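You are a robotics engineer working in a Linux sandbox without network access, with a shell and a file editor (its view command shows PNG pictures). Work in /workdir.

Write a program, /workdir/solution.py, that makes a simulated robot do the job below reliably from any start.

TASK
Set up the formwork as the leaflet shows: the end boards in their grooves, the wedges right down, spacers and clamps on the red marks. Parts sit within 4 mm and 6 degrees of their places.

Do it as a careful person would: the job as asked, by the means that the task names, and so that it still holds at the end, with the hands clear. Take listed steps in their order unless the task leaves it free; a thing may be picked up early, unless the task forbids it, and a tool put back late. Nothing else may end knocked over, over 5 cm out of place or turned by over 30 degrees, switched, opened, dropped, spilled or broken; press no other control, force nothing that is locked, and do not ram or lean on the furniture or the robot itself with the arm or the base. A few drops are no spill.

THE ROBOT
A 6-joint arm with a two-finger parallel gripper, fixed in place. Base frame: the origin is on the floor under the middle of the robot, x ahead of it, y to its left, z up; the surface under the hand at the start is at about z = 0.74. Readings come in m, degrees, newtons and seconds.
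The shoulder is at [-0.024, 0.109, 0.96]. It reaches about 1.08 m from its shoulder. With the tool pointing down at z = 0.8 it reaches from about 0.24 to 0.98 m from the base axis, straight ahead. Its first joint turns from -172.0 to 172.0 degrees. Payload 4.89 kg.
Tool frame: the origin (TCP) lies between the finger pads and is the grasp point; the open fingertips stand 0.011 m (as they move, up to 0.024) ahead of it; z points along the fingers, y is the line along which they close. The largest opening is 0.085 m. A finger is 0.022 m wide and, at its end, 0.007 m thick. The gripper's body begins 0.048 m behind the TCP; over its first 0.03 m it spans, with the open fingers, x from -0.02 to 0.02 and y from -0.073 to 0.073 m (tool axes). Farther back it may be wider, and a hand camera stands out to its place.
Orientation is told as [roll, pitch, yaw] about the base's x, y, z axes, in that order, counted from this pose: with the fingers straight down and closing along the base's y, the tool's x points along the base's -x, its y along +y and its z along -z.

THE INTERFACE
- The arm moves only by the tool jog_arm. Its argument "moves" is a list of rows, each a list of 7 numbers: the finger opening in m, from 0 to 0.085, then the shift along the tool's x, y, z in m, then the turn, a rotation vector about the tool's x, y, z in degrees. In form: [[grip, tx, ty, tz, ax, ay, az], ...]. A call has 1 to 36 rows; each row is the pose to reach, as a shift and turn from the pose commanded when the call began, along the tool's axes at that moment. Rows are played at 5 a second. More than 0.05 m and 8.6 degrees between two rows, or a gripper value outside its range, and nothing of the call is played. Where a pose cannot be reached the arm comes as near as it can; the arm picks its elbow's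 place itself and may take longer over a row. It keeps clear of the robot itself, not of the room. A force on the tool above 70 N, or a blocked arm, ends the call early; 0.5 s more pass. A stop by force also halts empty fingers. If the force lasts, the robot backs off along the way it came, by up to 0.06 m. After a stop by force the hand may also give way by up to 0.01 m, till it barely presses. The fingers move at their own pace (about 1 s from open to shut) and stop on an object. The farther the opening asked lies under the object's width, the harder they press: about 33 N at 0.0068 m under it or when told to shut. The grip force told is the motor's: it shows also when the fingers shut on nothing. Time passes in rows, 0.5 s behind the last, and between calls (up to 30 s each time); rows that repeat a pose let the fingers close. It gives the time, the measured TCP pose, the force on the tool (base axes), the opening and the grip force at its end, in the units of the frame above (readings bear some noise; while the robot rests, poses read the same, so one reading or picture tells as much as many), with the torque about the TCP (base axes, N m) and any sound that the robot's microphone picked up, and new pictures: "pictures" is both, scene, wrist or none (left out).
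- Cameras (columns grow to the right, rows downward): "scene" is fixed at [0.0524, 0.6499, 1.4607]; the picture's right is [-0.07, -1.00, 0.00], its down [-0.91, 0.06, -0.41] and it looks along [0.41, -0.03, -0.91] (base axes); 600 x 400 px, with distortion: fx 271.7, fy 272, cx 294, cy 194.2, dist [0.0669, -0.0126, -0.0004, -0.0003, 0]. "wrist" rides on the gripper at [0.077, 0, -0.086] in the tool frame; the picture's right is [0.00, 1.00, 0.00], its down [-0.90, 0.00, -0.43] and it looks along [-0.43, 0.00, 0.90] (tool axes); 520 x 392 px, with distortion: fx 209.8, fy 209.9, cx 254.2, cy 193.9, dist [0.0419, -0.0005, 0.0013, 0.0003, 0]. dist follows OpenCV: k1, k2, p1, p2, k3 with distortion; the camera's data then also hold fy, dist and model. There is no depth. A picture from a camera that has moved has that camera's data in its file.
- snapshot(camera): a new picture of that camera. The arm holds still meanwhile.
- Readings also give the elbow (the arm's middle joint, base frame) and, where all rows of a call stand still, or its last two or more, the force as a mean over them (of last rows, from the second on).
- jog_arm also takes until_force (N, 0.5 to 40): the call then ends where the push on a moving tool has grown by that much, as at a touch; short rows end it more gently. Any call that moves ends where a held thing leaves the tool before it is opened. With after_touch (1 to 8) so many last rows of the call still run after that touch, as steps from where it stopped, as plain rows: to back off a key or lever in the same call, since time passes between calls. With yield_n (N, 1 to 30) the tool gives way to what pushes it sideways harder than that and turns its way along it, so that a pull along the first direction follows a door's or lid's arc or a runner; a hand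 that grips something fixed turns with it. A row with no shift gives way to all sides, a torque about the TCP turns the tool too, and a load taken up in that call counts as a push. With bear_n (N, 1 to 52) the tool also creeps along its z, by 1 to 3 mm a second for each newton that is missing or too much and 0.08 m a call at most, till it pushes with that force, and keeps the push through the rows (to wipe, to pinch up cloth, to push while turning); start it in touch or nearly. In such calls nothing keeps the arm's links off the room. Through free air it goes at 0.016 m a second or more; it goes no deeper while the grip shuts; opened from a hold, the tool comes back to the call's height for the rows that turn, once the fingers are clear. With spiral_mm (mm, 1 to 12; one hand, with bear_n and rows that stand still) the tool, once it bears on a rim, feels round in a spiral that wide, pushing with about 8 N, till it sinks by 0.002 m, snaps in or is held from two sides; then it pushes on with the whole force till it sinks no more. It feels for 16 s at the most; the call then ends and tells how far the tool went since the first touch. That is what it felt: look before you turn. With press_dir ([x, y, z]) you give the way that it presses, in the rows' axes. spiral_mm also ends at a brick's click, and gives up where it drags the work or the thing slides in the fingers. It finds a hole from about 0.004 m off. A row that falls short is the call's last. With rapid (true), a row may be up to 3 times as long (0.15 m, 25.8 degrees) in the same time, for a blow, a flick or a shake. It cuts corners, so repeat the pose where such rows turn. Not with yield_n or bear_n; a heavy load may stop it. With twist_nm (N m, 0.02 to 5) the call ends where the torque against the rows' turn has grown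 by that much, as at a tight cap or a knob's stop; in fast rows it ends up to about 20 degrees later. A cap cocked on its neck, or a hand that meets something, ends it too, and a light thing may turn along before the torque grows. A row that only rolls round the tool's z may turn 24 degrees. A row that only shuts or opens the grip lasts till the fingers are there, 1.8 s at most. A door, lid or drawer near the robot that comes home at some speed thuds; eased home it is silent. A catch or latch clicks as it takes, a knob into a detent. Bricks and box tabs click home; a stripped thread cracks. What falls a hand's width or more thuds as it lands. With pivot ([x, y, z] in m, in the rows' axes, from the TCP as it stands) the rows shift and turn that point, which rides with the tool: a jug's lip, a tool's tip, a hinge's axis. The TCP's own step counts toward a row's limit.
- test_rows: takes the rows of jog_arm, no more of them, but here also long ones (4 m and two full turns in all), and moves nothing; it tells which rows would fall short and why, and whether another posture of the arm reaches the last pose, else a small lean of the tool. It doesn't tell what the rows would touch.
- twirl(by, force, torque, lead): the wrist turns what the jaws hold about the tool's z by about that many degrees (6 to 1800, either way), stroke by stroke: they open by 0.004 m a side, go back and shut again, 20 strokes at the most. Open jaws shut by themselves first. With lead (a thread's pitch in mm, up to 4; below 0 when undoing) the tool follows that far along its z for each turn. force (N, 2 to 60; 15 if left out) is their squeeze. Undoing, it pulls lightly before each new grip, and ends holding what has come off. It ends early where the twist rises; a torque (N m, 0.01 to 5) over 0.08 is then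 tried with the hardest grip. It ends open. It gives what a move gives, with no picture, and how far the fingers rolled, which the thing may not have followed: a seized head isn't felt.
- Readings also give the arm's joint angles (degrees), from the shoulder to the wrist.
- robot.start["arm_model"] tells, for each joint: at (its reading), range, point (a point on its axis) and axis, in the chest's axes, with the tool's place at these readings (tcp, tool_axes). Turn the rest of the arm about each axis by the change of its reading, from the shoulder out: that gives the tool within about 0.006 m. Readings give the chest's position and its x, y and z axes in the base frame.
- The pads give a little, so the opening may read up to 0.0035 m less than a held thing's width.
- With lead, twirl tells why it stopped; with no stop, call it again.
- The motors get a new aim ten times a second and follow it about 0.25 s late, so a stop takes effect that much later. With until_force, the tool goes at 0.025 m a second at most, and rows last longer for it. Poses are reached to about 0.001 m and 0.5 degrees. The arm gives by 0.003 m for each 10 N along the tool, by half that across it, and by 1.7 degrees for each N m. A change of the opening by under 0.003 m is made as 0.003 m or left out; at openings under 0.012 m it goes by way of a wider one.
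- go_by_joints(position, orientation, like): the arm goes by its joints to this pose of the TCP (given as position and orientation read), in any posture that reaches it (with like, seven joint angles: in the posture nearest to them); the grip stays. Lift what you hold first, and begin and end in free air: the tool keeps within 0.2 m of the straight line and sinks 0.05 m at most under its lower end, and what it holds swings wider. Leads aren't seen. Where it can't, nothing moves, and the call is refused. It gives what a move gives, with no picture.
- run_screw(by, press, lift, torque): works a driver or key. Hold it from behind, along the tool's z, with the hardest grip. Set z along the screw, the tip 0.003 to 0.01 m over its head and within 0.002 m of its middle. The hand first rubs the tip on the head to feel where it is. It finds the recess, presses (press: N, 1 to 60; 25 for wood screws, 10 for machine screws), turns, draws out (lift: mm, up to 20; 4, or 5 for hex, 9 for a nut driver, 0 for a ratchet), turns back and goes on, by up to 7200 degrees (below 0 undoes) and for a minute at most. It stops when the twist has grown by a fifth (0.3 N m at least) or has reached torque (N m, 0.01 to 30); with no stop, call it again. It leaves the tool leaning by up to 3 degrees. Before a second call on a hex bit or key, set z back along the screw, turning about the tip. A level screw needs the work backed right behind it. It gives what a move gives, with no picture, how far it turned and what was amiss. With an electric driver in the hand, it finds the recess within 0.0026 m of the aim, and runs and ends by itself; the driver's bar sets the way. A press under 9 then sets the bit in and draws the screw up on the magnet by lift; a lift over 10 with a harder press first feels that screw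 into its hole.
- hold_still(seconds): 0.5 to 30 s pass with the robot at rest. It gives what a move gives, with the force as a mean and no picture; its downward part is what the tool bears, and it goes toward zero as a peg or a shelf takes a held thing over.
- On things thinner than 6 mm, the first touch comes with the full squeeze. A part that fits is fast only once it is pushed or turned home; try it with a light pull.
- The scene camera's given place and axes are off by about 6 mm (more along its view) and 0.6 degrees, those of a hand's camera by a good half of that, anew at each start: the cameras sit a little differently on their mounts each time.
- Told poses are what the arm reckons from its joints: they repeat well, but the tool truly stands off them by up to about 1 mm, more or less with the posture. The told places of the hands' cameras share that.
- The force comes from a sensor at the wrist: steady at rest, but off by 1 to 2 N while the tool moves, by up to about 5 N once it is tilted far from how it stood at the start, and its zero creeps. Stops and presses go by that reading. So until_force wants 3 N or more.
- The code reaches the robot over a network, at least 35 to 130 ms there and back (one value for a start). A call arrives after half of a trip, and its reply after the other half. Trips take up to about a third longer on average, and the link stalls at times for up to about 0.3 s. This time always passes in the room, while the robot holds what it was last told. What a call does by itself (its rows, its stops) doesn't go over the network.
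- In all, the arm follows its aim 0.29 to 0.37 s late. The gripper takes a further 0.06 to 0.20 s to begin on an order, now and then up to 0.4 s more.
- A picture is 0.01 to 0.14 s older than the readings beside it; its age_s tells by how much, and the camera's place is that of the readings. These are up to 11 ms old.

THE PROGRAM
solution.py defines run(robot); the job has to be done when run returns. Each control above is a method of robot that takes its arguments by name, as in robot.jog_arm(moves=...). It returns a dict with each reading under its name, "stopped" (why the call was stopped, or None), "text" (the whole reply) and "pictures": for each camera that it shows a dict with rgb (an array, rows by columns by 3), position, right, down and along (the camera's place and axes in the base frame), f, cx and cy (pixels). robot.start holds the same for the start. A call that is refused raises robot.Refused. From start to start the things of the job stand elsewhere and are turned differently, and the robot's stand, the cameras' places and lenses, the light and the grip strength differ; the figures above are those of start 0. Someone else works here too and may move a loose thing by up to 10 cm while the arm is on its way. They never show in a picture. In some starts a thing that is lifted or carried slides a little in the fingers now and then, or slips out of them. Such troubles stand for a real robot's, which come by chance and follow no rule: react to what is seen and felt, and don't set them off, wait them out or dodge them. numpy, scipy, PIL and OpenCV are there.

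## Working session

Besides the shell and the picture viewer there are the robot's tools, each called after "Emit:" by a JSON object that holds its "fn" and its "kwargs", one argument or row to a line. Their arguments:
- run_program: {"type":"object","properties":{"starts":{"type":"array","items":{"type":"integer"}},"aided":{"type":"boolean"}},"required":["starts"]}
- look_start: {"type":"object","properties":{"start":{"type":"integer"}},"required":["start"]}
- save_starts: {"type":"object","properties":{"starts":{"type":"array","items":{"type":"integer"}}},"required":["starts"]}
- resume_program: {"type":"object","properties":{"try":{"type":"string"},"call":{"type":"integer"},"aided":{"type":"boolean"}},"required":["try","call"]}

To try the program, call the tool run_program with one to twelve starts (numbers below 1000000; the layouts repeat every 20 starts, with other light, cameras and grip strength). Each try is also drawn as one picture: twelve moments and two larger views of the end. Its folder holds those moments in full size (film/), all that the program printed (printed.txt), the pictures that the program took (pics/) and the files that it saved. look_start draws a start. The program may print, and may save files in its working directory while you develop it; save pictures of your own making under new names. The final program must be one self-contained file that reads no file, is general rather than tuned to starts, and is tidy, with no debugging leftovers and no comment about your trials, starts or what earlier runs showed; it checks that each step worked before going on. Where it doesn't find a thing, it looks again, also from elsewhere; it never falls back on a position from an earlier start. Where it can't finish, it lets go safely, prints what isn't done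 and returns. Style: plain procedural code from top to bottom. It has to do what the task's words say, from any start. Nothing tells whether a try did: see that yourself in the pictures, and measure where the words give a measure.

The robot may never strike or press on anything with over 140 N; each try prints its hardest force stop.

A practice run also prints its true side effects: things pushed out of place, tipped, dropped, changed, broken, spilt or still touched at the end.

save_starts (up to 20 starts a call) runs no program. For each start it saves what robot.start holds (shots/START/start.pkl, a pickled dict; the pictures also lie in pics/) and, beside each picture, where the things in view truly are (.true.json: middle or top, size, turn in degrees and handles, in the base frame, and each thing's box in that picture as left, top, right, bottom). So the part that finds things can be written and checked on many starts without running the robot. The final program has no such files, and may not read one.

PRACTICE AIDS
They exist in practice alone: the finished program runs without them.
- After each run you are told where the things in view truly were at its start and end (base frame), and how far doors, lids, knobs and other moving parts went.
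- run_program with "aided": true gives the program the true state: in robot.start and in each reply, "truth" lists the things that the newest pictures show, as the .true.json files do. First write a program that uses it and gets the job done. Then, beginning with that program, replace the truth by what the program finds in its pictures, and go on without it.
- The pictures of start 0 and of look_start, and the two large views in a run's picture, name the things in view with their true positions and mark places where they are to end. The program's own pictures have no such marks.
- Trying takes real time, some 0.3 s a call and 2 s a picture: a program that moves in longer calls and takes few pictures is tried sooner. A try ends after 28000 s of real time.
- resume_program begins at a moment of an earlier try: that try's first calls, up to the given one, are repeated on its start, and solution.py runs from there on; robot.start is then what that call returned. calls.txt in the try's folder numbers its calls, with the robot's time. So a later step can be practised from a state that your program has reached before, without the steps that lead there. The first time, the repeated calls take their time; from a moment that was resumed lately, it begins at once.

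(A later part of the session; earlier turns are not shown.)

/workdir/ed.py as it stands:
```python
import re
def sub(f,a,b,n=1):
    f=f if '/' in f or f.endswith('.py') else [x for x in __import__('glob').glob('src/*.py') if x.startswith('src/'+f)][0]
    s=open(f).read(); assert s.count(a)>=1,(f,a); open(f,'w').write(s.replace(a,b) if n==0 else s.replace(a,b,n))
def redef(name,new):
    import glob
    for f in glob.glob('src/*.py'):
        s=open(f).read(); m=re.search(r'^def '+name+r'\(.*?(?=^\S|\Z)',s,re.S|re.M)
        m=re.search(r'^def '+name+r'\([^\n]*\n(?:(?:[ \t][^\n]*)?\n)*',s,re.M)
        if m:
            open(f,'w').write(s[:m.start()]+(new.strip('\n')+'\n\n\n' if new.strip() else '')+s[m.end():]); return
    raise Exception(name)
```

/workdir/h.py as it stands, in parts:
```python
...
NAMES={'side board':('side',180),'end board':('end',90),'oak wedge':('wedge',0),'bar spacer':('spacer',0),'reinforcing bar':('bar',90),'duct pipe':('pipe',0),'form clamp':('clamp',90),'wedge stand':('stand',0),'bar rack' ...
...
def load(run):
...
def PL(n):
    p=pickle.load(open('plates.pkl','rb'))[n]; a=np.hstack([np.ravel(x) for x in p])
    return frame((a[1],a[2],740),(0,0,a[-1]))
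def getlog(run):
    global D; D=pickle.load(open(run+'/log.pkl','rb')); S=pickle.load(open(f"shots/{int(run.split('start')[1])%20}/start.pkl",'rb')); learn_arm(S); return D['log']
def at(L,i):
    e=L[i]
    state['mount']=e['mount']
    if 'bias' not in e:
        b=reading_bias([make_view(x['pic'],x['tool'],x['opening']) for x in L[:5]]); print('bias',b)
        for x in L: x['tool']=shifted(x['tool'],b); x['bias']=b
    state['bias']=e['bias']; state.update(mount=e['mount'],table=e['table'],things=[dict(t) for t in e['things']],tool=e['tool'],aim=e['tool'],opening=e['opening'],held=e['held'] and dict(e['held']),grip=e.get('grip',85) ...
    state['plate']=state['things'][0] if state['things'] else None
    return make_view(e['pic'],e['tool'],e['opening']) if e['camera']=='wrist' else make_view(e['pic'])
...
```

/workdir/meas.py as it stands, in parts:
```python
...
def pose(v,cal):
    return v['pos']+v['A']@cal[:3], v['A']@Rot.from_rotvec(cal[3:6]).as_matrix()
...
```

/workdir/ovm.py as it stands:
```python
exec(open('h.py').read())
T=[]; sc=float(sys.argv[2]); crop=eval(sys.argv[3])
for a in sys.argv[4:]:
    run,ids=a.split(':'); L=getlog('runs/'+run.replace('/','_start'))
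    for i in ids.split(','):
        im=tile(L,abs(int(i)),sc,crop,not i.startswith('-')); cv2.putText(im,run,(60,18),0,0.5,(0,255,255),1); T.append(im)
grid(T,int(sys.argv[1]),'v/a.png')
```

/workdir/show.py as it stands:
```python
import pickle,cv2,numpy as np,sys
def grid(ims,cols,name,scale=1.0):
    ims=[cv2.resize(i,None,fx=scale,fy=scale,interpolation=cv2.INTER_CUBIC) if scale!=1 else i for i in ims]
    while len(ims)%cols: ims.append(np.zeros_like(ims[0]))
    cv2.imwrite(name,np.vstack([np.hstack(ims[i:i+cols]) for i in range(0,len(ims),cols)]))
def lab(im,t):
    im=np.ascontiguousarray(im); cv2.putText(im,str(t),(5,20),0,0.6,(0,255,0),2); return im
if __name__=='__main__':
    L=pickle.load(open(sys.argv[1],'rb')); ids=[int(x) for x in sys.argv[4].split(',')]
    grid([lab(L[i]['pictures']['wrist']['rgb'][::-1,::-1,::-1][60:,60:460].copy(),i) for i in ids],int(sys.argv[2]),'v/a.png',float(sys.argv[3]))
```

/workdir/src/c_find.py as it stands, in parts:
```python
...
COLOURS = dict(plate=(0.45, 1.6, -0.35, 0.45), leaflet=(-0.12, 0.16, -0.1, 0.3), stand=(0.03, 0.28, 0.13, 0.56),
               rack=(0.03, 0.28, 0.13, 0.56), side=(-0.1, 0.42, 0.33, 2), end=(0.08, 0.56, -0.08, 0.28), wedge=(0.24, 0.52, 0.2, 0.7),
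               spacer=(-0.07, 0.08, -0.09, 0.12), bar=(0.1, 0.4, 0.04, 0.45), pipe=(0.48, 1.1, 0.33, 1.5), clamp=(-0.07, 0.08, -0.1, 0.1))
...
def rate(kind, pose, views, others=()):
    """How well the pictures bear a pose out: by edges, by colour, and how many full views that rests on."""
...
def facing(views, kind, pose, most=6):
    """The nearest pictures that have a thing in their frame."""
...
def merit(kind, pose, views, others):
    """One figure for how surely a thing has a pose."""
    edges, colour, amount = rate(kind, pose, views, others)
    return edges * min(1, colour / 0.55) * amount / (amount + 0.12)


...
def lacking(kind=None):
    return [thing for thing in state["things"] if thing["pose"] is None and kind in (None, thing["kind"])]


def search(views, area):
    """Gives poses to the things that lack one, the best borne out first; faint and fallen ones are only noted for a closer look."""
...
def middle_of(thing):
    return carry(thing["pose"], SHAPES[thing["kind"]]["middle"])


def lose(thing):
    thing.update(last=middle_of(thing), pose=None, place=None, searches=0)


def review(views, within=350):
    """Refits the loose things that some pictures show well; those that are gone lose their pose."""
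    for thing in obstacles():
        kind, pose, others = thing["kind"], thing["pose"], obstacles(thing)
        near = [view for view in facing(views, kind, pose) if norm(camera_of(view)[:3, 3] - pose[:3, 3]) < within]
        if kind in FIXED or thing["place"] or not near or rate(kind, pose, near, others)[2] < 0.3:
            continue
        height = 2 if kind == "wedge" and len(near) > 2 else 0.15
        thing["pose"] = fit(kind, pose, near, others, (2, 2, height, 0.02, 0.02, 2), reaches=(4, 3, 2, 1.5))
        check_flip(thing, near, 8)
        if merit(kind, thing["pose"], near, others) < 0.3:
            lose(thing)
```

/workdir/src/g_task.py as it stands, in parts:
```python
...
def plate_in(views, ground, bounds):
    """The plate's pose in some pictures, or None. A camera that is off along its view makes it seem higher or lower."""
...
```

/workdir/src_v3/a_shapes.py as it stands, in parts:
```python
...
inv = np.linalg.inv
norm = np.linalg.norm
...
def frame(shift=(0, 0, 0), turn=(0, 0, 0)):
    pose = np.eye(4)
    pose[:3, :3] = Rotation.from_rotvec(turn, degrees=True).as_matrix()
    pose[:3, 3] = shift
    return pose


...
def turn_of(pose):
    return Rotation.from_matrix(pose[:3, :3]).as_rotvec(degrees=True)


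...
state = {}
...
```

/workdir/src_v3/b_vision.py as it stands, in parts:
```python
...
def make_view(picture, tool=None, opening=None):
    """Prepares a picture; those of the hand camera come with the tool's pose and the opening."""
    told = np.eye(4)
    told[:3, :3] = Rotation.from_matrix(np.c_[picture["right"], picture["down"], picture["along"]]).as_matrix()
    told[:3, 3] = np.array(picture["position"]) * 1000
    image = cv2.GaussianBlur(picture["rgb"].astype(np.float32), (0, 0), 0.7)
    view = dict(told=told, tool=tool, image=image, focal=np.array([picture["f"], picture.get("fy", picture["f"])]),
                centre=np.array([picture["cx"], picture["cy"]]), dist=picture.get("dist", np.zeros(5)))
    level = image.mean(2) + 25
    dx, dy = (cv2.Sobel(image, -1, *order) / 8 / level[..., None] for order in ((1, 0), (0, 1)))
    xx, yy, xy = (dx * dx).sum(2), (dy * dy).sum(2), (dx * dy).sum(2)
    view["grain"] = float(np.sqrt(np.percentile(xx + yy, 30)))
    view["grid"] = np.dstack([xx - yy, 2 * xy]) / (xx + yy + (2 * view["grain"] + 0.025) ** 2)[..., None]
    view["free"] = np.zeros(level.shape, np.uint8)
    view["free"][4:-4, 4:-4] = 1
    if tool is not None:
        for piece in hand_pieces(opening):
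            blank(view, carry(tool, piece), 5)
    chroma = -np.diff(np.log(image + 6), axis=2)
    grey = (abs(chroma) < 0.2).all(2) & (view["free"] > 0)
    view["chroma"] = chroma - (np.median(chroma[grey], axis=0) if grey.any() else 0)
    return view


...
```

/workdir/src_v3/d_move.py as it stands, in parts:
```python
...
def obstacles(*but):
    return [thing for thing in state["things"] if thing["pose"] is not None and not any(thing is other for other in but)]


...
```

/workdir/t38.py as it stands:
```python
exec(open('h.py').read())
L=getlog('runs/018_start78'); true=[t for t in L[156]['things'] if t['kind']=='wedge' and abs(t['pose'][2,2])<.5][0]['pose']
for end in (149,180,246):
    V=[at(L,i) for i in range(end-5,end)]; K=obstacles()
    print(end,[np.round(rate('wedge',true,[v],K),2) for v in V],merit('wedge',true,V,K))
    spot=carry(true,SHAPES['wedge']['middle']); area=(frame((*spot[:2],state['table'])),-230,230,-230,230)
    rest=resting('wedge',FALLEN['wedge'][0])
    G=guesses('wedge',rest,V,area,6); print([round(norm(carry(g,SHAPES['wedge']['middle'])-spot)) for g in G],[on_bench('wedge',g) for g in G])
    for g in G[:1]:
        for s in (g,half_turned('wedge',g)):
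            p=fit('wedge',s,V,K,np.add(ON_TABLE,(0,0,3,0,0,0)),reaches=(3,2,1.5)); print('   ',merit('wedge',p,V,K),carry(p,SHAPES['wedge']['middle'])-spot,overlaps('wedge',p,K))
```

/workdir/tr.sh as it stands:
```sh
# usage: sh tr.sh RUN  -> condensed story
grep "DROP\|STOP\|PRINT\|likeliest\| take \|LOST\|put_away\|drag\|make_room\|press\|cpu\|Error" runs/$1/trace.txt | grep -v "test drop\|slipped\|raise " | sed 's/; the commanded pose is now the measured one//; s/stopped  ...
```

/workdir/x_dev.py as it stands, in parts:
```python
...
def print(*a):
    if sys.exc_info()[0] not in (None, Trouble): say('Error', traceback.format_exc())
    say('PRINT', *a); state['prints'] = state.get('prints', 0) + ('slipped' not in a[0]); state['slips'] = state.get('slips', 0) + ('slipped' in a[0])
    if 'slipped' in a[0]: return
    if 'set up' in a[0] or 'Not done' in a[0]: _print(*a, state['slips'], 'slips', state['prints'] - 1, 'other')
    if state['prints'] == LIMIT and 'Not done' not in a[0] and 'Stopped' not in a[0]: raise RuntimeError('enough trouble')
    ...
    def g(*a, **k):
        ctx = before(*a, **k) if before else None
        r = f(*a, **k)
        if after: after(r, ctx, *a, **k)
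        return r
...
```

View /workdir/v/a.png

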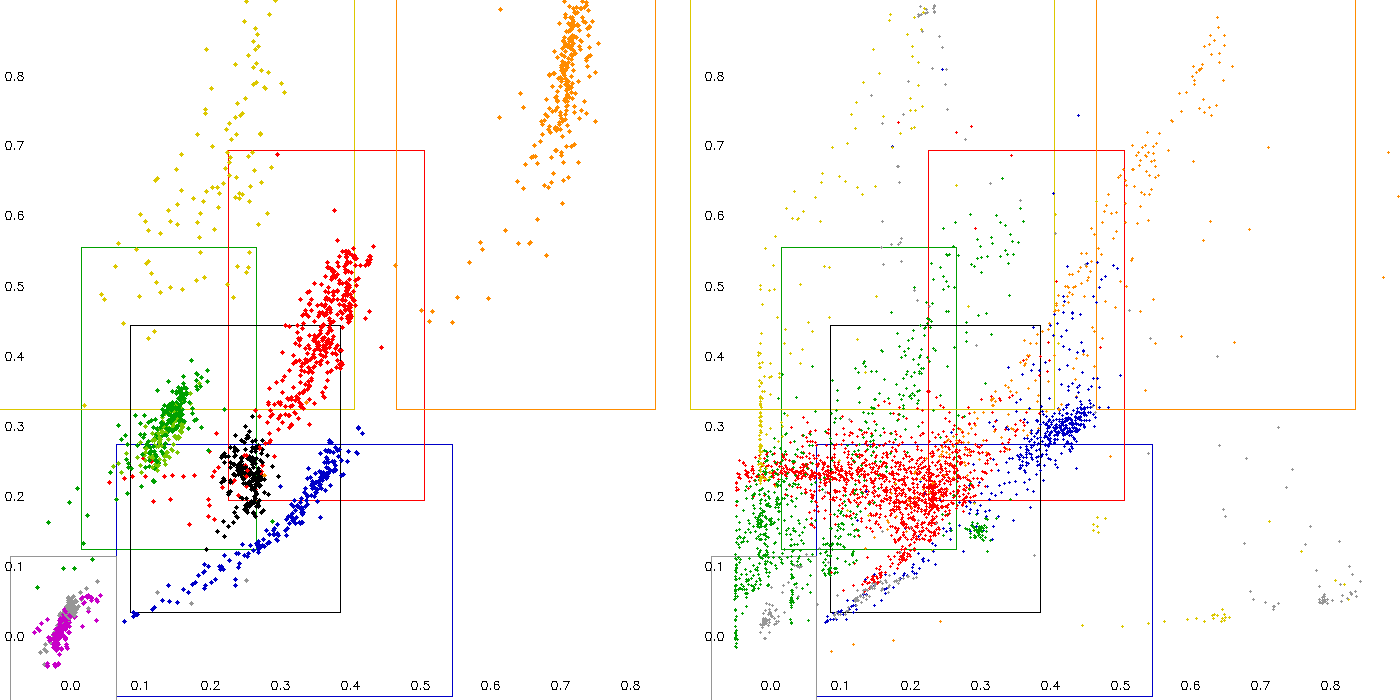

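```bash
cd /workdir && python - <<'E'
import pickle,numpy as np
R=pickle.load(open('/tmp/r1.pkl','rb'))+pickle.load(open('/tmp/r2.pkl','rb'))
for k in ('wedge','stand'):
  S=[r for r in R if r['kind']==k and r['d']<4 and r['rate'][1]<.55]
  for run in sorted({r['run'] for r in S}):
    c=np.vstack([r['chroma'] for r in S if r['run']==run]); g=np.vstack([r['rgb'] for r in S if r['run']==run]); m=c[:,0]<(.17 if k=='wedge' else .03)
    print(k,run,len(c),m.mean().round(2),np.percentile(g[m,0],[10,50,90]).round() if m.any() else '',np.median(g,0).round(),np.median(c,0).round(2))
E
python - <<'E'
from ed import *
sub('b','''    view["chroma"] = chroma - (np.median(chroma[grey], axis=0) if grey.any() else 0)
''','''    chroma -= np.median(chroma[grey], axis=0) if grey.any() else 0
    # Where glare clips the red of wood, its yellowness stands in for it.
    clipped = image[..., 0] > 240
    chroma[clipped, 0] = np.maximum(chroma[clipped, 0], np.minimum(chroma[clipped, 1], 0.25))
    view["chroma"] = chroma
''')
sub('c_find','end=(0.08, 0.56, -0.08, 0.28), wedge=(0.24, 0.52, 0.2, 0.7)','end=(0.08, 0.56, -0.08, 0.34), wedge=(0.19, 0.52, 0.15, 0.7)')
sub('c_find','''        if merit(kind, thing["pose"], near, others) < 0.3:
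            lose(thing)''','''        if merit(kind, thing["pose"], near, others) < 0.3 * 0.5 ** thing["alarms"] and rate(kind, thing["pose"], near, others)[0] < 0.6:
            lose(thing)
            thing["missed"] = True''')
E
grep -n "searches\|\"last\"" src/*.py | cut -c1-170; ls t*.py | tr '\n' ' '; head -c 1500 t28.py
```

```text
wedge 011_start13 18 0.0  [144. 111.  55.] [0.31 0.69]
wedge 011_start16 144 0.28 [252. 254. 255.] [254. 202. 171.] [0.21 0.19]
wedge 011_start5 446 0.17 [244. 254. 255.] [244. 190. 151.] [0.22 0.18]
wedge 015_start57 236 0.01 [68. 69. 70.] [215. 164. 127.] [0.25 0.23]
wedge 018_start72 236 0.14 [253. 255. 255.] [246. 187. 148.] [0.25 0.22]
wedge 018_start75 7 0.0  [242. 193. 159.] [0.21 0.18]
wedge 018_start78 3086 0.49 [250. 255. 255.] [254. 202. 161.] [0.17 0.24]
stand 011_start16 125 0.52 [249. 255. 255.] [254. 244. 199.] [0.03 0.22]
stand 015_start43 611 0.26 [241. 254. 255.] [107.  91.  70.] [0.12 0.27]
stand 015_start49 296 0.0  [88. 62. 52.] [0.3  0.17]
stand 015_start54 349 0.49 [242. 254. 255.] [242. 237. 178.] [0.03 0.23]
stand 015_start59 163 0.0  [254. 254. 228.] [0.05 0.11]
stand 018_start78 797 0.64 [249. 255. 255.] [255. 243. 208.] [0.   0.12]
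src/c_find.py:215:    thing.update(last=middle_of(thing), pose=None, place=None, searches=0)
src/g_task.py:9:    state["things"].append(dict(kind=kind, pose=None, place=None, last=None, searches=0))
src/g_task.py:103:        thing = min(lacking(kind), key=lambda each: np.inf if each["last"] is None else norm(each["last"] - centre))
src/g_task.py:114:            if thing["pose"] is None and thing["last"] is not None:
src/g_task.py:115:                hunt(thing["last"])
src/g_task.py:118:        thing["searches"] += 1
src/g_task.py:347:    state["held"]["thing"]["last"] = state["tool"][:3, 3]
src/g_task.py:360:        held["thing"]["last"], state["held"] = state["tool"][:3, 3], None
src/g_task.py:480:            if any(thing["searches"] < 2 or thing["kind"] == place[0] for thing in lacking()):
t0.py t1.py t10.py t11.py t12.py t13.py t14.py t15.py t16.py t17.py t18.py t19.py t2.py t20.py t21.py t22.py t23.py t24.py t25.py t26.py t27.py t28.py t29.py t3.py t30.py t31.py t32.py t33.py t34.py t35.py t36.py t37.py t38.py t4.py t5.py t6.py t7.py t8.py t9.py exec(open('h.py').read())
L=getlog('runs/'+sys.argv[1])
for i in map(int,sys.argv[2:]):
    v=at(L,i); pl=inv(state['plate']['pose']); h=state['held']
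    if h: B=[(h['thing']['kind'],v['tool']@(L[i+1]['held'] or h)['pose'])]
    else: B=[(t['kind'],t['pose']) for t in L[i+1]['things'] if t['pose'] is not None and t['kind']=='side']+[(t['kind'],t['pose']) for t in obstacles() if t['kind']=='side']
    for k,p in B:
        m=carry(p,SHAPES[k]['middle']); T=min([t for t in L[i]['truth'] if NAMES.get(t['name'],[0])[0]==k],key=lambda t:norm(np.array(t['centre'])*1000-m))
        print(i,k,'belief',carry(pl,m),'tilt %.1f'%slant(p@DOWN),'truth-belief (own axes)',(np.array(T['centre'])*1000-m)@p[:3,:3],T['tilt'],T['foot_top_z'])
```

```bash
cd /workdir && python - <<'E'
from ed import *
sub('c_find','''        if merit(kind, thing["pose"], near, others) < 0.3 * 0.5 ** thing["alarms"] and rate(kind, thing["pose"], near, others)[0] < 0.6:
            lose(thing)
            thing["missed"] = True''','''        if not thing["faint"] and merit(kind, thing["pose"], near, others) < 0.3 and rate(kind, thing["pose"], near, others)[0] < 0.6:
            lose(thing)''')
redef('lose','''
def lose(thing):
    """Forgets a thing's pose. One that is missed twice in one place, having been found there again, is merely faint."""
    faint = thing["last"] is not None and norm(thing["last"] - middle_of(thing)) < 4
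    thing.update(last=middle_of(thing), pose=None, place=None, searches=0, faint=faint)
''')
sub('g','last=None, searches=0))','last=None, searches=0, faint=False))')
E
sed -i "s/things=\[dict(t) for t in e\['things'\]\]/things=[dict(dict(faint=False),**t) for t in e['things']]/" h.py
cat > t39.py <<'E'
# replays the opening survey and compares with the truth / the run's own belief
exec(open('h.py').read())
TN=NAMES
for run in sys.argv[1:]:
    L=getlog(run); i1=next((i for i,e in enumerate(L) if len(e['things'])>5),None)
    if i1 is None: continue
    i0=next(i for i,e in enumerate(L) if e['things'] and e['things'][0]['pose'] is not None)
    at(L,i1); m=state['mount']; V=[]
    for i in range(i0,i1+10):
        if all(t['pose'] is None for t in L[i]['things'][3:]): V.append(at(L,i))
    at(L,i1); t0=time.time(); d=search(V,(state['plate']['pose'],-620,640,-400,440))
    ref=next(e for e in L if e['held'] or all(t['pose'] is not None for t in e['things']) and len(e['things'])>5)['things']
    err=[(min([norm(middle_of(t)-middle_of(r)) for r in ref if r['kind']==t['kind'] and r['pose'] is not None]+[999]),t['kind']) for t in obstacles()[3:]]
    ms=sorted((round(merit(t['kind'],t['pose'],facing(V,t['kind'],t['pose']),obstacles(t)),2),t['kind']) for t in obstacles()[3:])
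    print(run[5:],len(V),'lack',[t['kind'] for t in lacking()],'doubt',[t['kind'] for t in d],'worst %.1f %s'%max(err),[f'{k} {w}' for w,k in ms[:2]],f'{time.time()-t0:.0f}s',flush=True)
E
export OMP_NUM_THREADS=1 OPENBLAS_NUM_THREADS=1; (python t39.py runs/018_* runs/015_* > /tmp/a.txt & python t39.py runs/017_* runs/012_start3* > /tmp/b.txt; wait; cat /tmp/a.txt /tmp/b.txt); python t38.py | cut -c1-200 | grep -v "^ "
```

```text
Still running in the background as job /tmp/bash_jobs.1000/0e8e7a82f880 (pid 7479).
```

```bash
cat /tmp/bash_jobs.1000/0e8e7a82f880/stdout /tmp/bash_jobs.1000/0e8e7a82f880/stderr; cd /workdir; for n in 72 73 74 75 76 77; do echo == $n; sh tr.sh 018_start$n | grep "PRINT\|make_room\|drag\|put_away\|press\|STOP\|LOST" | grep -v "set up\|left the tool"; done
```

```text
018_start72 16 lack ['rack', 'bar', 'bar'] doubt ['bar', 'bar'] worst 1.2 side ['wedge 0.56', 'spacer 0.64'] 50s
018_start73 16 lack [] doubt [] worst 0.1 wedge ['rack 0.55', 'clamp 0.6'] 43s
018_start74 16 lack [] doubt [] worst 0.0 wedge ['rack 0.65', 'spacer 0.67'] 27s
018_start75 16 lack ['wedge'] doubt ['wedge'] worst 0.7 wedge ['spacer 0.61', 'rack 0.62'] 28s
018_start76 16 lack ['wedge'] doubt ['wedge'] worst 37.4 side ['rack 0.57', 'wedge 0.59'] 30s
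018_start77 16 lack [] doubt [] worst 0.1 wedge ['rack 0.55', 'spacer 0.61'] 27s
018_start78 16 lack [] doubt [] worst 0.0 wedge ['spacer 0.63', 'spacer 0.65'] 27s
015_start43 16 lack ['bar'] doubt ['bar'] worst 0.3 side ['rack 0.61', 'wedge 0.65'] 35s
015_start46 16 lack [] doubt [] worst 9.3 side ['wedge 0.63', 'rack 0.64'] 32s
015_start48 16 lack [] doubt [] worst 0.0 wedge ['rack 0.59', 'wedge 0.6'] 34s
015_start49 16 lack [] doubt [] worst 0.0 wedge ['wedge 0.58', 'rack 0.61'] 34s
015_start51 16 lack [] doubt [] worst 0.0 wedge ['rack 0.63', 'spacer 0.63'] 33s
015_start54 16 lack [] doubt [] worst 0.0 wedge ['rack 0.61', 'spacer 0.63'] 34s
015_start57 16 lack ['rack'] doubt ['rack'] worst 3.9 side ['spacer 0.55', 'spacer 0.56'] 33s
015_start59 16 lack [] doubt [] worst 0.1 wedge ['spacer 0.6', 'spacer 0.63'] 34s
017_start60 16 lack [] doubt [] worst 0.0 wedge ['spacer 0.62', 'rack 0.63'] 45s
017_start61 16 lack [] doubt [] worst 0.0 wedge ['spacer 0.59', 'spacer 0.59'] 43s
017_start62 16 lack ['wedge'] doubt ['wedge'] worst 1.0 wedge ['rack 0.61', 'spacer 0.63'] 33s
017_start63 16 lack [] doubt [] worst 0.0 wedge ['wedge 0.62', 'spacer 0.63'] 24s
017_start64 16 lack ['wedge'] doubt ['wedge'] worst 1.7 end ['spacer 0.57', 'spacer 0.6'] 30s
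017_start65 16 lack [] doubt [] worst 0.0 wedge ['wedge 0.59', 'spacer 0.63'] 28s
017_start66 16 lack [] doubt [] worst 0.0 wedge ['rack 0.64', 'wedge 0.64'] 27s
017_start67 16 lack ['wedge'] doubt ['wedge'] worst 0.7 end ['spacer 0.57', 'spacer 0.6'] 35s
017_start68 16 lack [] doubt [] worst 0.0 wedge ['wedge 0.55', 'rack 0.57'] 32s
017_start69 16 lack [] doubt [] worst 0.0 wedge ['wedge 0.58', 'rack 0.6'] 34s
017_start70 16 lack [] doubt [] worst 0.0 wedge ['spacer 0.61', 'rack 0.63'] 36s
017_start71 16 lack [] doubt [] worst 0.0 wedge ['rack 0.6', 'spacer 0.65'] 34s
012_start31 16 lack [] doubt [] worst 511.3 pipe ['rack 0.61', 'spacer 0.61'] 35s
012_start33 16 lack [] doubt [] worst 351.9 pipe ['rack 0.6', 'wedge 0.65'] 32s
012_start34 16 lack [] doubt [] worst 176.5 pipe ['rack 0.59', 'spacer 0.6'] 33s
012_start37 16 lack [] doubt [] worst 58.3 pipe ['rack 0.59', 'spacer 0.65'] 40s
012_start38 16 lack [] doubt [] worst 397.4 pipe ['spacer 0.62', 'clamp 0.67'] 41s
149 [array([0.77, 0.96, 1.27]), array([0.83, 0.99, 1.24]), array([0.85, 0.99, 1.06]), array([0.93, 0.85, 1.  ]), array([0.77, 0.61, 1.27])] 0.806188851610306
[1, 35, 34, 262, 271, 285] [True, True, True, True, True, True]
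180 [array([0.89, 1.  , 0.51]), array([0.81, 0.96, 1.23]), array([0.8 , 1.  , 1.24]), array([0.82, 1.  , 1.11]), array([0.89, 0.9 , 0.98])] 0.813608103559202
[1, 35, 36, 236, 303, 240] [True, True, True, True, True, True]
246 [array([0.77, 0.96, 1.27]), array([0.83, 0.99, 1.24]), array([0.85, 0.99, 1.06]), array([0.93, 0.94, 1.  ]), array([0.77, 0.58, 1.27])] 0.8085908651468274
[1, 34, 262, 34, 267, 285] [True, True, True, True, True, True]
== 72
[734 p88] review wedge LOST [272 2 4] [86 -0. -172. ]
[734 p88] PRINT wedge: things are not where they were
== 73
[226 p32] review end LOST [300 31 -0] [-0. 0. 168]
[479 p59] PRINT end board: the part in the fingers was not made out
[481 p59] put_away
[694 p85] review end LOST [-308 -224 7] [90. 0. 166]
[694 p85] PRINT end board: things are not where they were
[1091 p134] make_room spacer [72 -0 34] up[0.0, 0.0, 1]
[1139 p140] make_room spacer [72 -0 34] up[0.0, 0.0, 1]
[1192 p146] make_room spacer [72 0 34] up[0.0, 0.0, 1]
[1248 p152] make_room spacer [72 0 34] up[0.0, 0.0, 1]
== 74
[342 p41] review side LOST [-125 -271 149] [136 89 179]
[342 p41] PRINT side board: things are not where they were
[362 p44] STOP None ['heard: thud'] 0.0853 [-0.1, 0.1, 0]
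== 75
[646 p80] review wedge LOST [-421 -207 0] [0. 0. 75]
[646 p80] PRINT wedge: things are not where they were
== 76
[187 p27] review side LOST [-297 77 0. ] [0. 0. -96]
[187 p27] PRINT side board: things are not where they were
[1157 p128] make_room spacer [33 -18 48. ] up[0.3, -0.94, 0.14]
[1157 p128] drag spacer [33 -18 48. ] up[0.3, -0.94, 0.14] [30. 0. 0.]
[1390 p151] PRINT spacer: the fingers did not close on the part
== 77
[598 p74] review spacer LOST [299 -115 0] [0. 0. 168]
[598 p74] PRINT spacer: things are not where they were
```

```bash
cd /workdir; grep -v "steer\|=== fill" runs/018_start74/trace.txt | sed -n 4,28p | cut -c1-170; echo; grep -v "steer\|=== fill" runs/018_start73/trace.txt | awk '/ p5[2-9]\]/' | cut -c1-170; echo; grep -v "steer\|=== fill" runs/018_start76/trace.txt | awk '/ p1(2[3-9]|[345][0-9])\]/' | cut -c1-170;  python ovm.py 4 0.75 "(0,520,0,392)" 018/74:35,38,39,40 018/73:56,57,58,-58
```

```text
[73 c33 p16] take side [-231.5  -13.4   35.1] up[-0.0, -0.0, 1.0] cost 0.5 grasp [ 0.  -0.  72.3] slant 0 20.8 36.8
[120 c40 p17]   taken 20.8 42.8 [ 0.3  0.2 -2.7]
[120 c42 p17] DROP side 0.0
[124 c42 p17] PRINT side board: the part slipped out of the fingers
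[127 c44 p17] hunt [-145.8   14.2] ['side']
[152 c54 p22]   likeliest 5 0.81 side [-260.7   -7.2   10.3] up[0.0, 1.0, 0.0]
[206 c64 p27]   likeliest 5 0.85 side [-260.8   -7.3   10.6] up[0.0, -1.0, -0.0]
[241 c68 p29] take side [-313.   -30.5   34.8] up[0.0, -0.0, 1.0] cost 0.5 grasp [ 0.  -0.  72.3] slant 0 20.8 36.8
[255 c75 p30]   taken 20.8 42.5 [-0.3  0.3 -2. ]
[263 c79 p32]   lined [-0.1 -0.2  0. ] goal ('side', 1) slant 0
[268 c81 p32]   lower 0.5 [-0.4  0.2  0.5][0.  0.2 0.1] [-0.3  0.4 -1.8]
[279 c87 p34]   inspect side ('side', 1) [-0.3 -0.  -0. ][-0.  -0.   0.1]
[279 c87 p34] take side [-261.    -7.4   10.5] up[0.0, 1.0, -0.0] cost 36.5 grasp [-6.8 11.7 35. ] slant 30 69.8 85
[296 c94 p35]   taken 70.0 42.3 [-0.5  0.5 -2.9]
[307 c98 p37]   lined [0. 0. 0.] goal [-169.8 -270.   149.8] up[-1.0, 0.0, -0.0] slant 60
[312 c99 p37]   lower 0.2 [-0.1  0.4 -0.7][ 0.3 -0.1  0. ] [-0.3  1.   2.5]
[334 c107 p40] DROP (moved) side [-169.8 -269.6  149.8] up[-1.0, 0.0, -0.0] -> [-100.4 -247.8  149.7] up[-1.0, 0.0, -0.0]
[334 c107 p40] take side [-100.4 -247.8  149.7] up[-1.0, 0.0, -0.0] cost 11.2 grasp [10.1  0.  68.1] slant 45 20.8 36.8
[342 c109 p41]   review side LOST [-125.8 -271.8  149.7] [136.2  89.9 179.6]
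[342 c109 p41] PRINT side board: things are not where they were
[342 c109 p41] hunt [-100.6 -247.7] ['side']
[362 c117 p44] STOP None ['heard: thud'] 0.0853 [-0.1, 0.1, 0.1]
[371 c120 p46]   likeliest 5 0.31 side [-170.2 -269.7  168.7] up[1.0, -0.0, -0.0]
[418 c129 p50]   likeliest 4 0.84 side [-286.5 -154.9   10.7] up[-0.0, -1.0, -0.0]
[467 c139 p55]   likeliest 5 0.87 side [-286.7 -155.2   10.6] up[0.0, -1.0, 0.0]

[423 c149 p53]   lined [-0.   0.6  0.3] goal ('end', 1) slant 45
[427 c151 p53]   lower 67.0 [ 0.7  0.  67. ][-0.1  0.1  0.2] [ 0.3 -0.7 -1.6]
[430 c154 p54]   lined [-0.2  0.6  0.3] goal ('end', 1) slant 45
[441 c157 p54]   lower -0.1 [ 1.1 -0.2 -0.1][0.  0.  0.1] [ 0.8 -1.2 -0.8]
[449 c163 p56]   inspect end ('end', 1) [-0.9  0.1  0.1][-0.  -0.   0.3]
[449 c163 p56] take end [306.3 -47.1   7.6] up[0.0, 1.0, 0.0] cost 39.3 grasp [  8.8 -15.3  35. ] slant 30 69.5 85
[469 c170 p57]   taken 70.0 42.1 [ 0.6 -0.9 -1.7]
[479 c174 p59] PRINT end board: the part in the fingers was not made out
[481 c175 p59] put_away
[499 c180 p59] hunt [-448.6 -222.9] ['end']

[1135 c390 p126]   likeliest 5 0.53 spacer [ 33.6 -18.2  48.1] up[0.3, -0.94, 0.14]
[1157 c394 p128]   inspect spacer ('spacer', 1) [-0.5  1.8  0. ][ 0.  -0.   0.6]
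[1157 c394 p128] make_room spacer [ 33.6 -18.3  48. ] up[0.3, -0.94, 0.14]
[1157 c394 p128] drag spacer [ 33.6 -18.3  48. ] up[0.3, -0.94, 0.14] [30.  0.  0.]
[1181 c399 p128] hunt [ 33.6 -18.3] ['spacer']
[1208 c409 p133]   likeliest 5 0.52 spacer [32.1  7.1 46.8] up[0.3, -0.95, 0.04]
[1252 c419 p138]   likeliest 5 0.56 spacer [31.9  7.  47.1] up[-0.3, 0.95, 0.04]
[1252 c419 p138] take spacer [31.9  7.  47.1] up[-0.3, 0.95, 0.04] cost 52.8 grasp [ 11.5 -19.9  13.5] slant 13 27 38
[1291 c426 p139]   taken 26.8 33.2 [ 1.4  0.3 -1.4]
[1300 c430 p141]   lined [0. 0. 0.] goal [-380. -240.   51.] up[1.0, 0.0, 0.0] slant 60
[1304 c431 p141]   lower -0.4 [-0.5 -0.4 -0.5][-0.1  0.2  0.2] [-0.5  3.2  0.4]
[1322 c439 p144] take spacer [-380.5 -239.6   51. ] up[1.0, 0.0, 0.0] cost 25.5 grasp [12.2  0.  31.2] slant 45 22 38
[1343 c446 p145]   taken 22.0 32.7 [ 3.5  0.4 -2.2]
[1352 c450 p147]   lined [ 0. -0.  0.] goal [-380.  -240.    13.5] up[-0.0, -0.0, 1.0] slant 45
[1357 c451 p147]   lower -1.3 [ 0.3 -0.5 -1.3][-0.   0.1 -0.1] [-1.4  1.6  0.9]
[1375 c459 p150] take spacer [-380.  -239.2   13.4] up[-0.0, -0.0, 1.0] cost 4.6 grasp [-0.   0.  36.3] slant 0 22 38
[1390 c465 p151] PRINT spacer: the fingers did not close on the part
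[1394 c467 p151] hunt [-379.9 -239.3] ['spacer']
[1420 c477 p156]   likeliest 5 0.63 spacer [-435.3 -189.5   13.3] up[-0.0, -0.0, 1.0]
```

View /workdir/v/a.png

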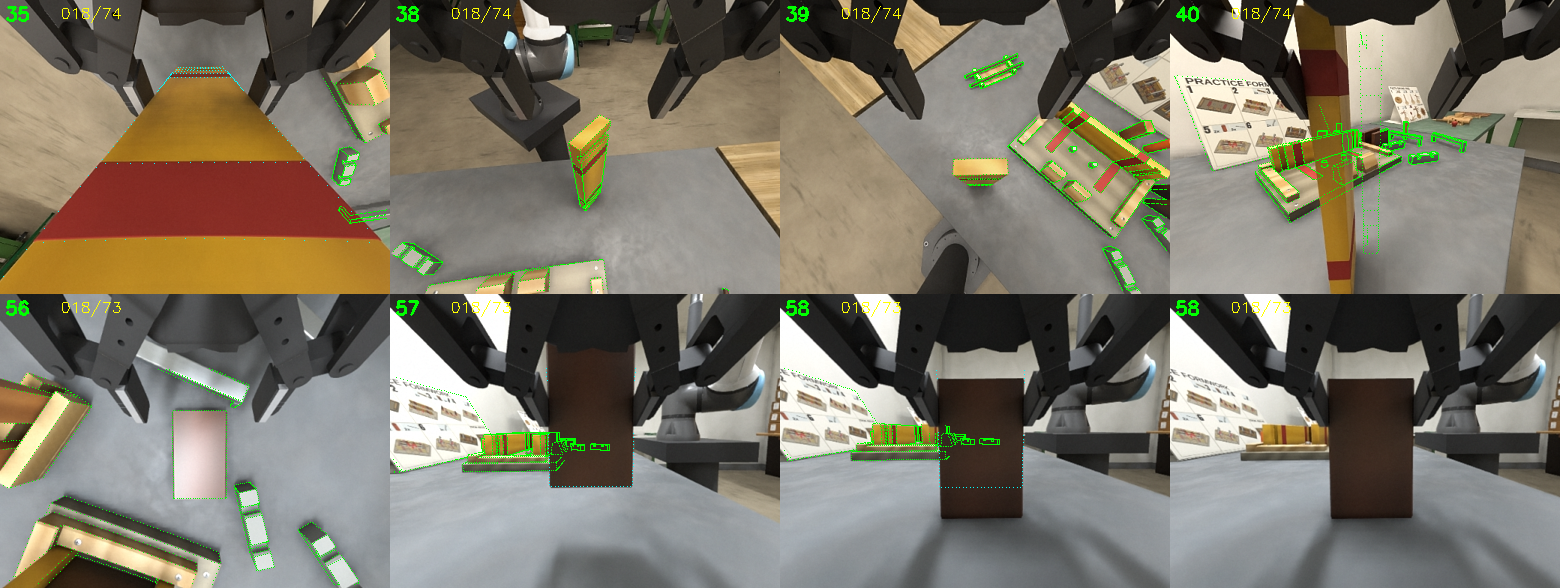

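Emit:
{"fn": "save_starts", "kwargs": {
  "starts": [300,301,302,303,304,305,306,307,308,309,310,311,312,313,314,315,316,317,318,319]
}}

```text
shots/300: start.pkl, pics/000_scene.true.json, pics/000_wrist.true.json
shots/301: start.pkl, pics/000_scene.true.json, pics/000_wrist.true.json
shots/302: start.pkl, pics/000_scene.true.json, pics/000_wrist.true.json
shots/303: start.pkl, pics/000_scene.true.json, pics/000_wrist.true.json
shots/304: start.pkl, pics/000_scene.true.json, pics/000_wrist.true.json
shots/305: start.pkl, pics/000_scene.true.json, pics/000_wrist.true.json
shots/306: start.pkl, pics/000_scene.true.json, pics/000_wrist.true.json
shots/307: start.pkl, pics/000_scene.true.json, pics/000_wrist.true.json
shots/308: start.pkl, pics/000_scene.true.json, pics/000_wrist.true.json
shots/309: start.pkl, pics/000_scene.true.json, pics/000_wrist.true.json
shots/310: start.pkl, pics/000_scene.true.json, pics/000_wrist.true.json
shots/311: start.pkl, pics/000_scene.true.json, pics/000_wrist.true.json
shots/312: start.pkl, pics/000_scene.true.json, pics/000_wrist.true.json
shots/313: start.pkl, pics/000_scene.true.json, pics/000_wrist.true.json
shots/314: start.pkl, pics/000_scene.true.json, pics/000_wrist.true.json
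shots/315: start.pkl, pics/000_scene.true.json, pics/000_wrist.true.json
shots/316: start.pkl, pics/000_scene.true.json, pics/000_wrist.true.json
shots/317: start.pkl, pics/000_scene.true.json, pics/000_wrist.true.json
shots/318: start.pkl, pics/000_scene.true.json, pics/000_wrist.true.json
shots/319: start.pkl, pics/000_scene.true.json, pics/000_wrist.true.json
```

Emit:
{"fn": "save_starts", "kwargs": {
  "starts": [320,321,322,323,324,325,326,327,328,329,330,331,332,333,334,335,336,337,338,339]
}}

```text
shots/320: start.pkl, pics/000_scene.true.json, pics/000_wrist.true.json
shots/321: start.pkl, pics/000_scene.true.json, pics/000_wrist.true.json
shots/322: start.pkl, pics/000_scene.true.json, pics/000_wrist.true.json
shots/323: start.pkl, pics/000_scene.true.json, pics/000_wrist.true.json
shots/324: start.pkl, pics/000_scene.true.json, pics/000_wrist.true.json
shots/325: start.pkl, pics/000_scene.true.json, pics/000_wrist.true.json
shots/326: start.pkl, pics/000_scene.true.json, pics/000_wrist.true.json
shots/327: start.pkl, pics/000_scene.true.json, pics/000_wrist.true.json
shots/328: start.pkl, pics/000_scene.true.json, pics/000_wrist.true.json
shots/329: start.pkl, pics/000_scene.true.json, pics/000_wrist.true.json
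shots/330: start.pkl, pics/000_scene.true.json, pics/000_wrist.true.json
shots/331: start.pkl, pics/000_scene.true.json, pics/000_wrist.true.json
shots/332: start.pkl, pics/000_scene.true.json, pics/000_wrist.true.json
shots/333: start.pkl, pics/000_scene.true.json, pics/000_wrist.true.json
shots/334: start.pkl, pics/000_scene.true.json, pics/000_wrist.true.json
shots/335: start.pkl, pics/000_scene.true.json, pics/000_wrist.true.json
shots/336: start.pkl, pics/000_scene.true.json, pics/000_wrist.true.json
shots/337: start.pkl, pics/000_scene.true.json, pics/000_wrist.true.json
shots/338: start.pkl, pics/000_scene.true.json, pics/000_wrist.true.json
shots/339: start.pkl, pics/000_scene.true.json, pics/000_wrist.true.json
```

```bash
cd /workdir && cat > t40.py <<'E'
exec(open('h.py').read())
out=[]
for n in map(int,sys.argv[1:]):
    S=pickle.load(open(f'shots/{n}/start.pkl','rb')); state.update(mount=np.eye(4),table=740.,things=[]); t0=time.time()
    p=plate_in([make_view(S['pictures']['scene'])],frame((0,0,740)),(100,900,-700,900))
    out.append(f"{n}:"+('None' if p is None else '%.0f/%.0f'%(norm((inv(PL(n%20))@p)[:2,3]),turn_of(inv(PL(n%20))@p)[2])))
print(*out,f'{time.time()-t0:.0f}s')
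E
export OMP_NUM_THREADS=1 OPENBLAS_NUM_THREADS=1; (python t40.py $(seq 300 319) $(seq 0 9) > /tmp/a.txt & python t40.py $(seq 320 339) $(seq 10 19) > /tmp/b.txt; wait; cat /tmp/a.txt /tmp/b.txt)
```

```text
300:19/1 301:6/0 302:5/-0 303:9/-0 304:3/1 305:14/-1 306:5/0 307:None 308:12/1 309:9/0 310:12/-0 311:5/0 312:14/-1 313:8/-0 314:6/-1 315:18/0 316:8/1 317:4/0 318:None 319:8/-1 0:1/0 1:0/0 2:1/-0 3:0/0 4:0/0 5:0/0 6:0/-0 7:0/0 8:2/-0 9:0/0 9s
320:9/0 321:4/0 322:10/0 323:11/1 324:None 325:14/-0 326:13/-0 327:6/-0 328:4/0 329:5/-0 330:9/0 331:8/-0 332:None 333:10/-0 334:13/-0 335:13/-0 336:15/0 337:7/0 338:7/-0 339:9/-0 10:1/-0 11:1/-0 12:1/0 13:1/-0 14:2/-0 15:1/-0 16:0/0 17:0/-0 18:0/-0 19:1/-0 8s
```

```bash
cd /workdir && ls && cat mk.sh && wc -l src/*.py && cat src/x_dev.py
```

```text
cal.pkl
cols.pkl
ed.py
explore_base.py
h.py
held.pkl
m2.py
m3.py
m_parts.py
m_plate.py
meas.py
mk.sh
mkres.py
ov.py
ovm.py
pics
plate.pkl
plates.pkl
runs
shots
show.py
solution.py
src
src_v1
src_v2
src_v3
start0
sv.py
t0.py
t1.py
t10.py
t11.py
t12.py
t13.py
t14.py
t15.py
t16.py
t17.py
t18.py
t19.py
t2.py
t20.py
t21.py
t22.py
t23.py
t24.py
t25.py
t26.py
t27.py
t28.py
t29.out
t29.py
t3.py
t30.py
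t31.py
t32.py
t33.py
t34.py
t35.py
t36.py
t37.py
t38.py
t39.py
t4.py
t40.py
t5.py
t6.py
t7.py
t8.py
t9.py
tr.sh
v
x_dev.py
x_survey.py
x_track.py
cat src/[a-z]_*.py > solution.py; [ "$1" = final ] || cat x_dev.py >> solution.py; python -c "import solution" && wc -l solution.py
  272 src/a_shapes.py
  229 src/b_vision.py
  233 src/c_find.py
  161 src/c_more.py
  204 src/d_move.py
  124 src/e_plan.py
  187 src/f_form.py
  514 src/g_task.py
 1924 totalcat: src/x_dev.py: No such file or directory
```

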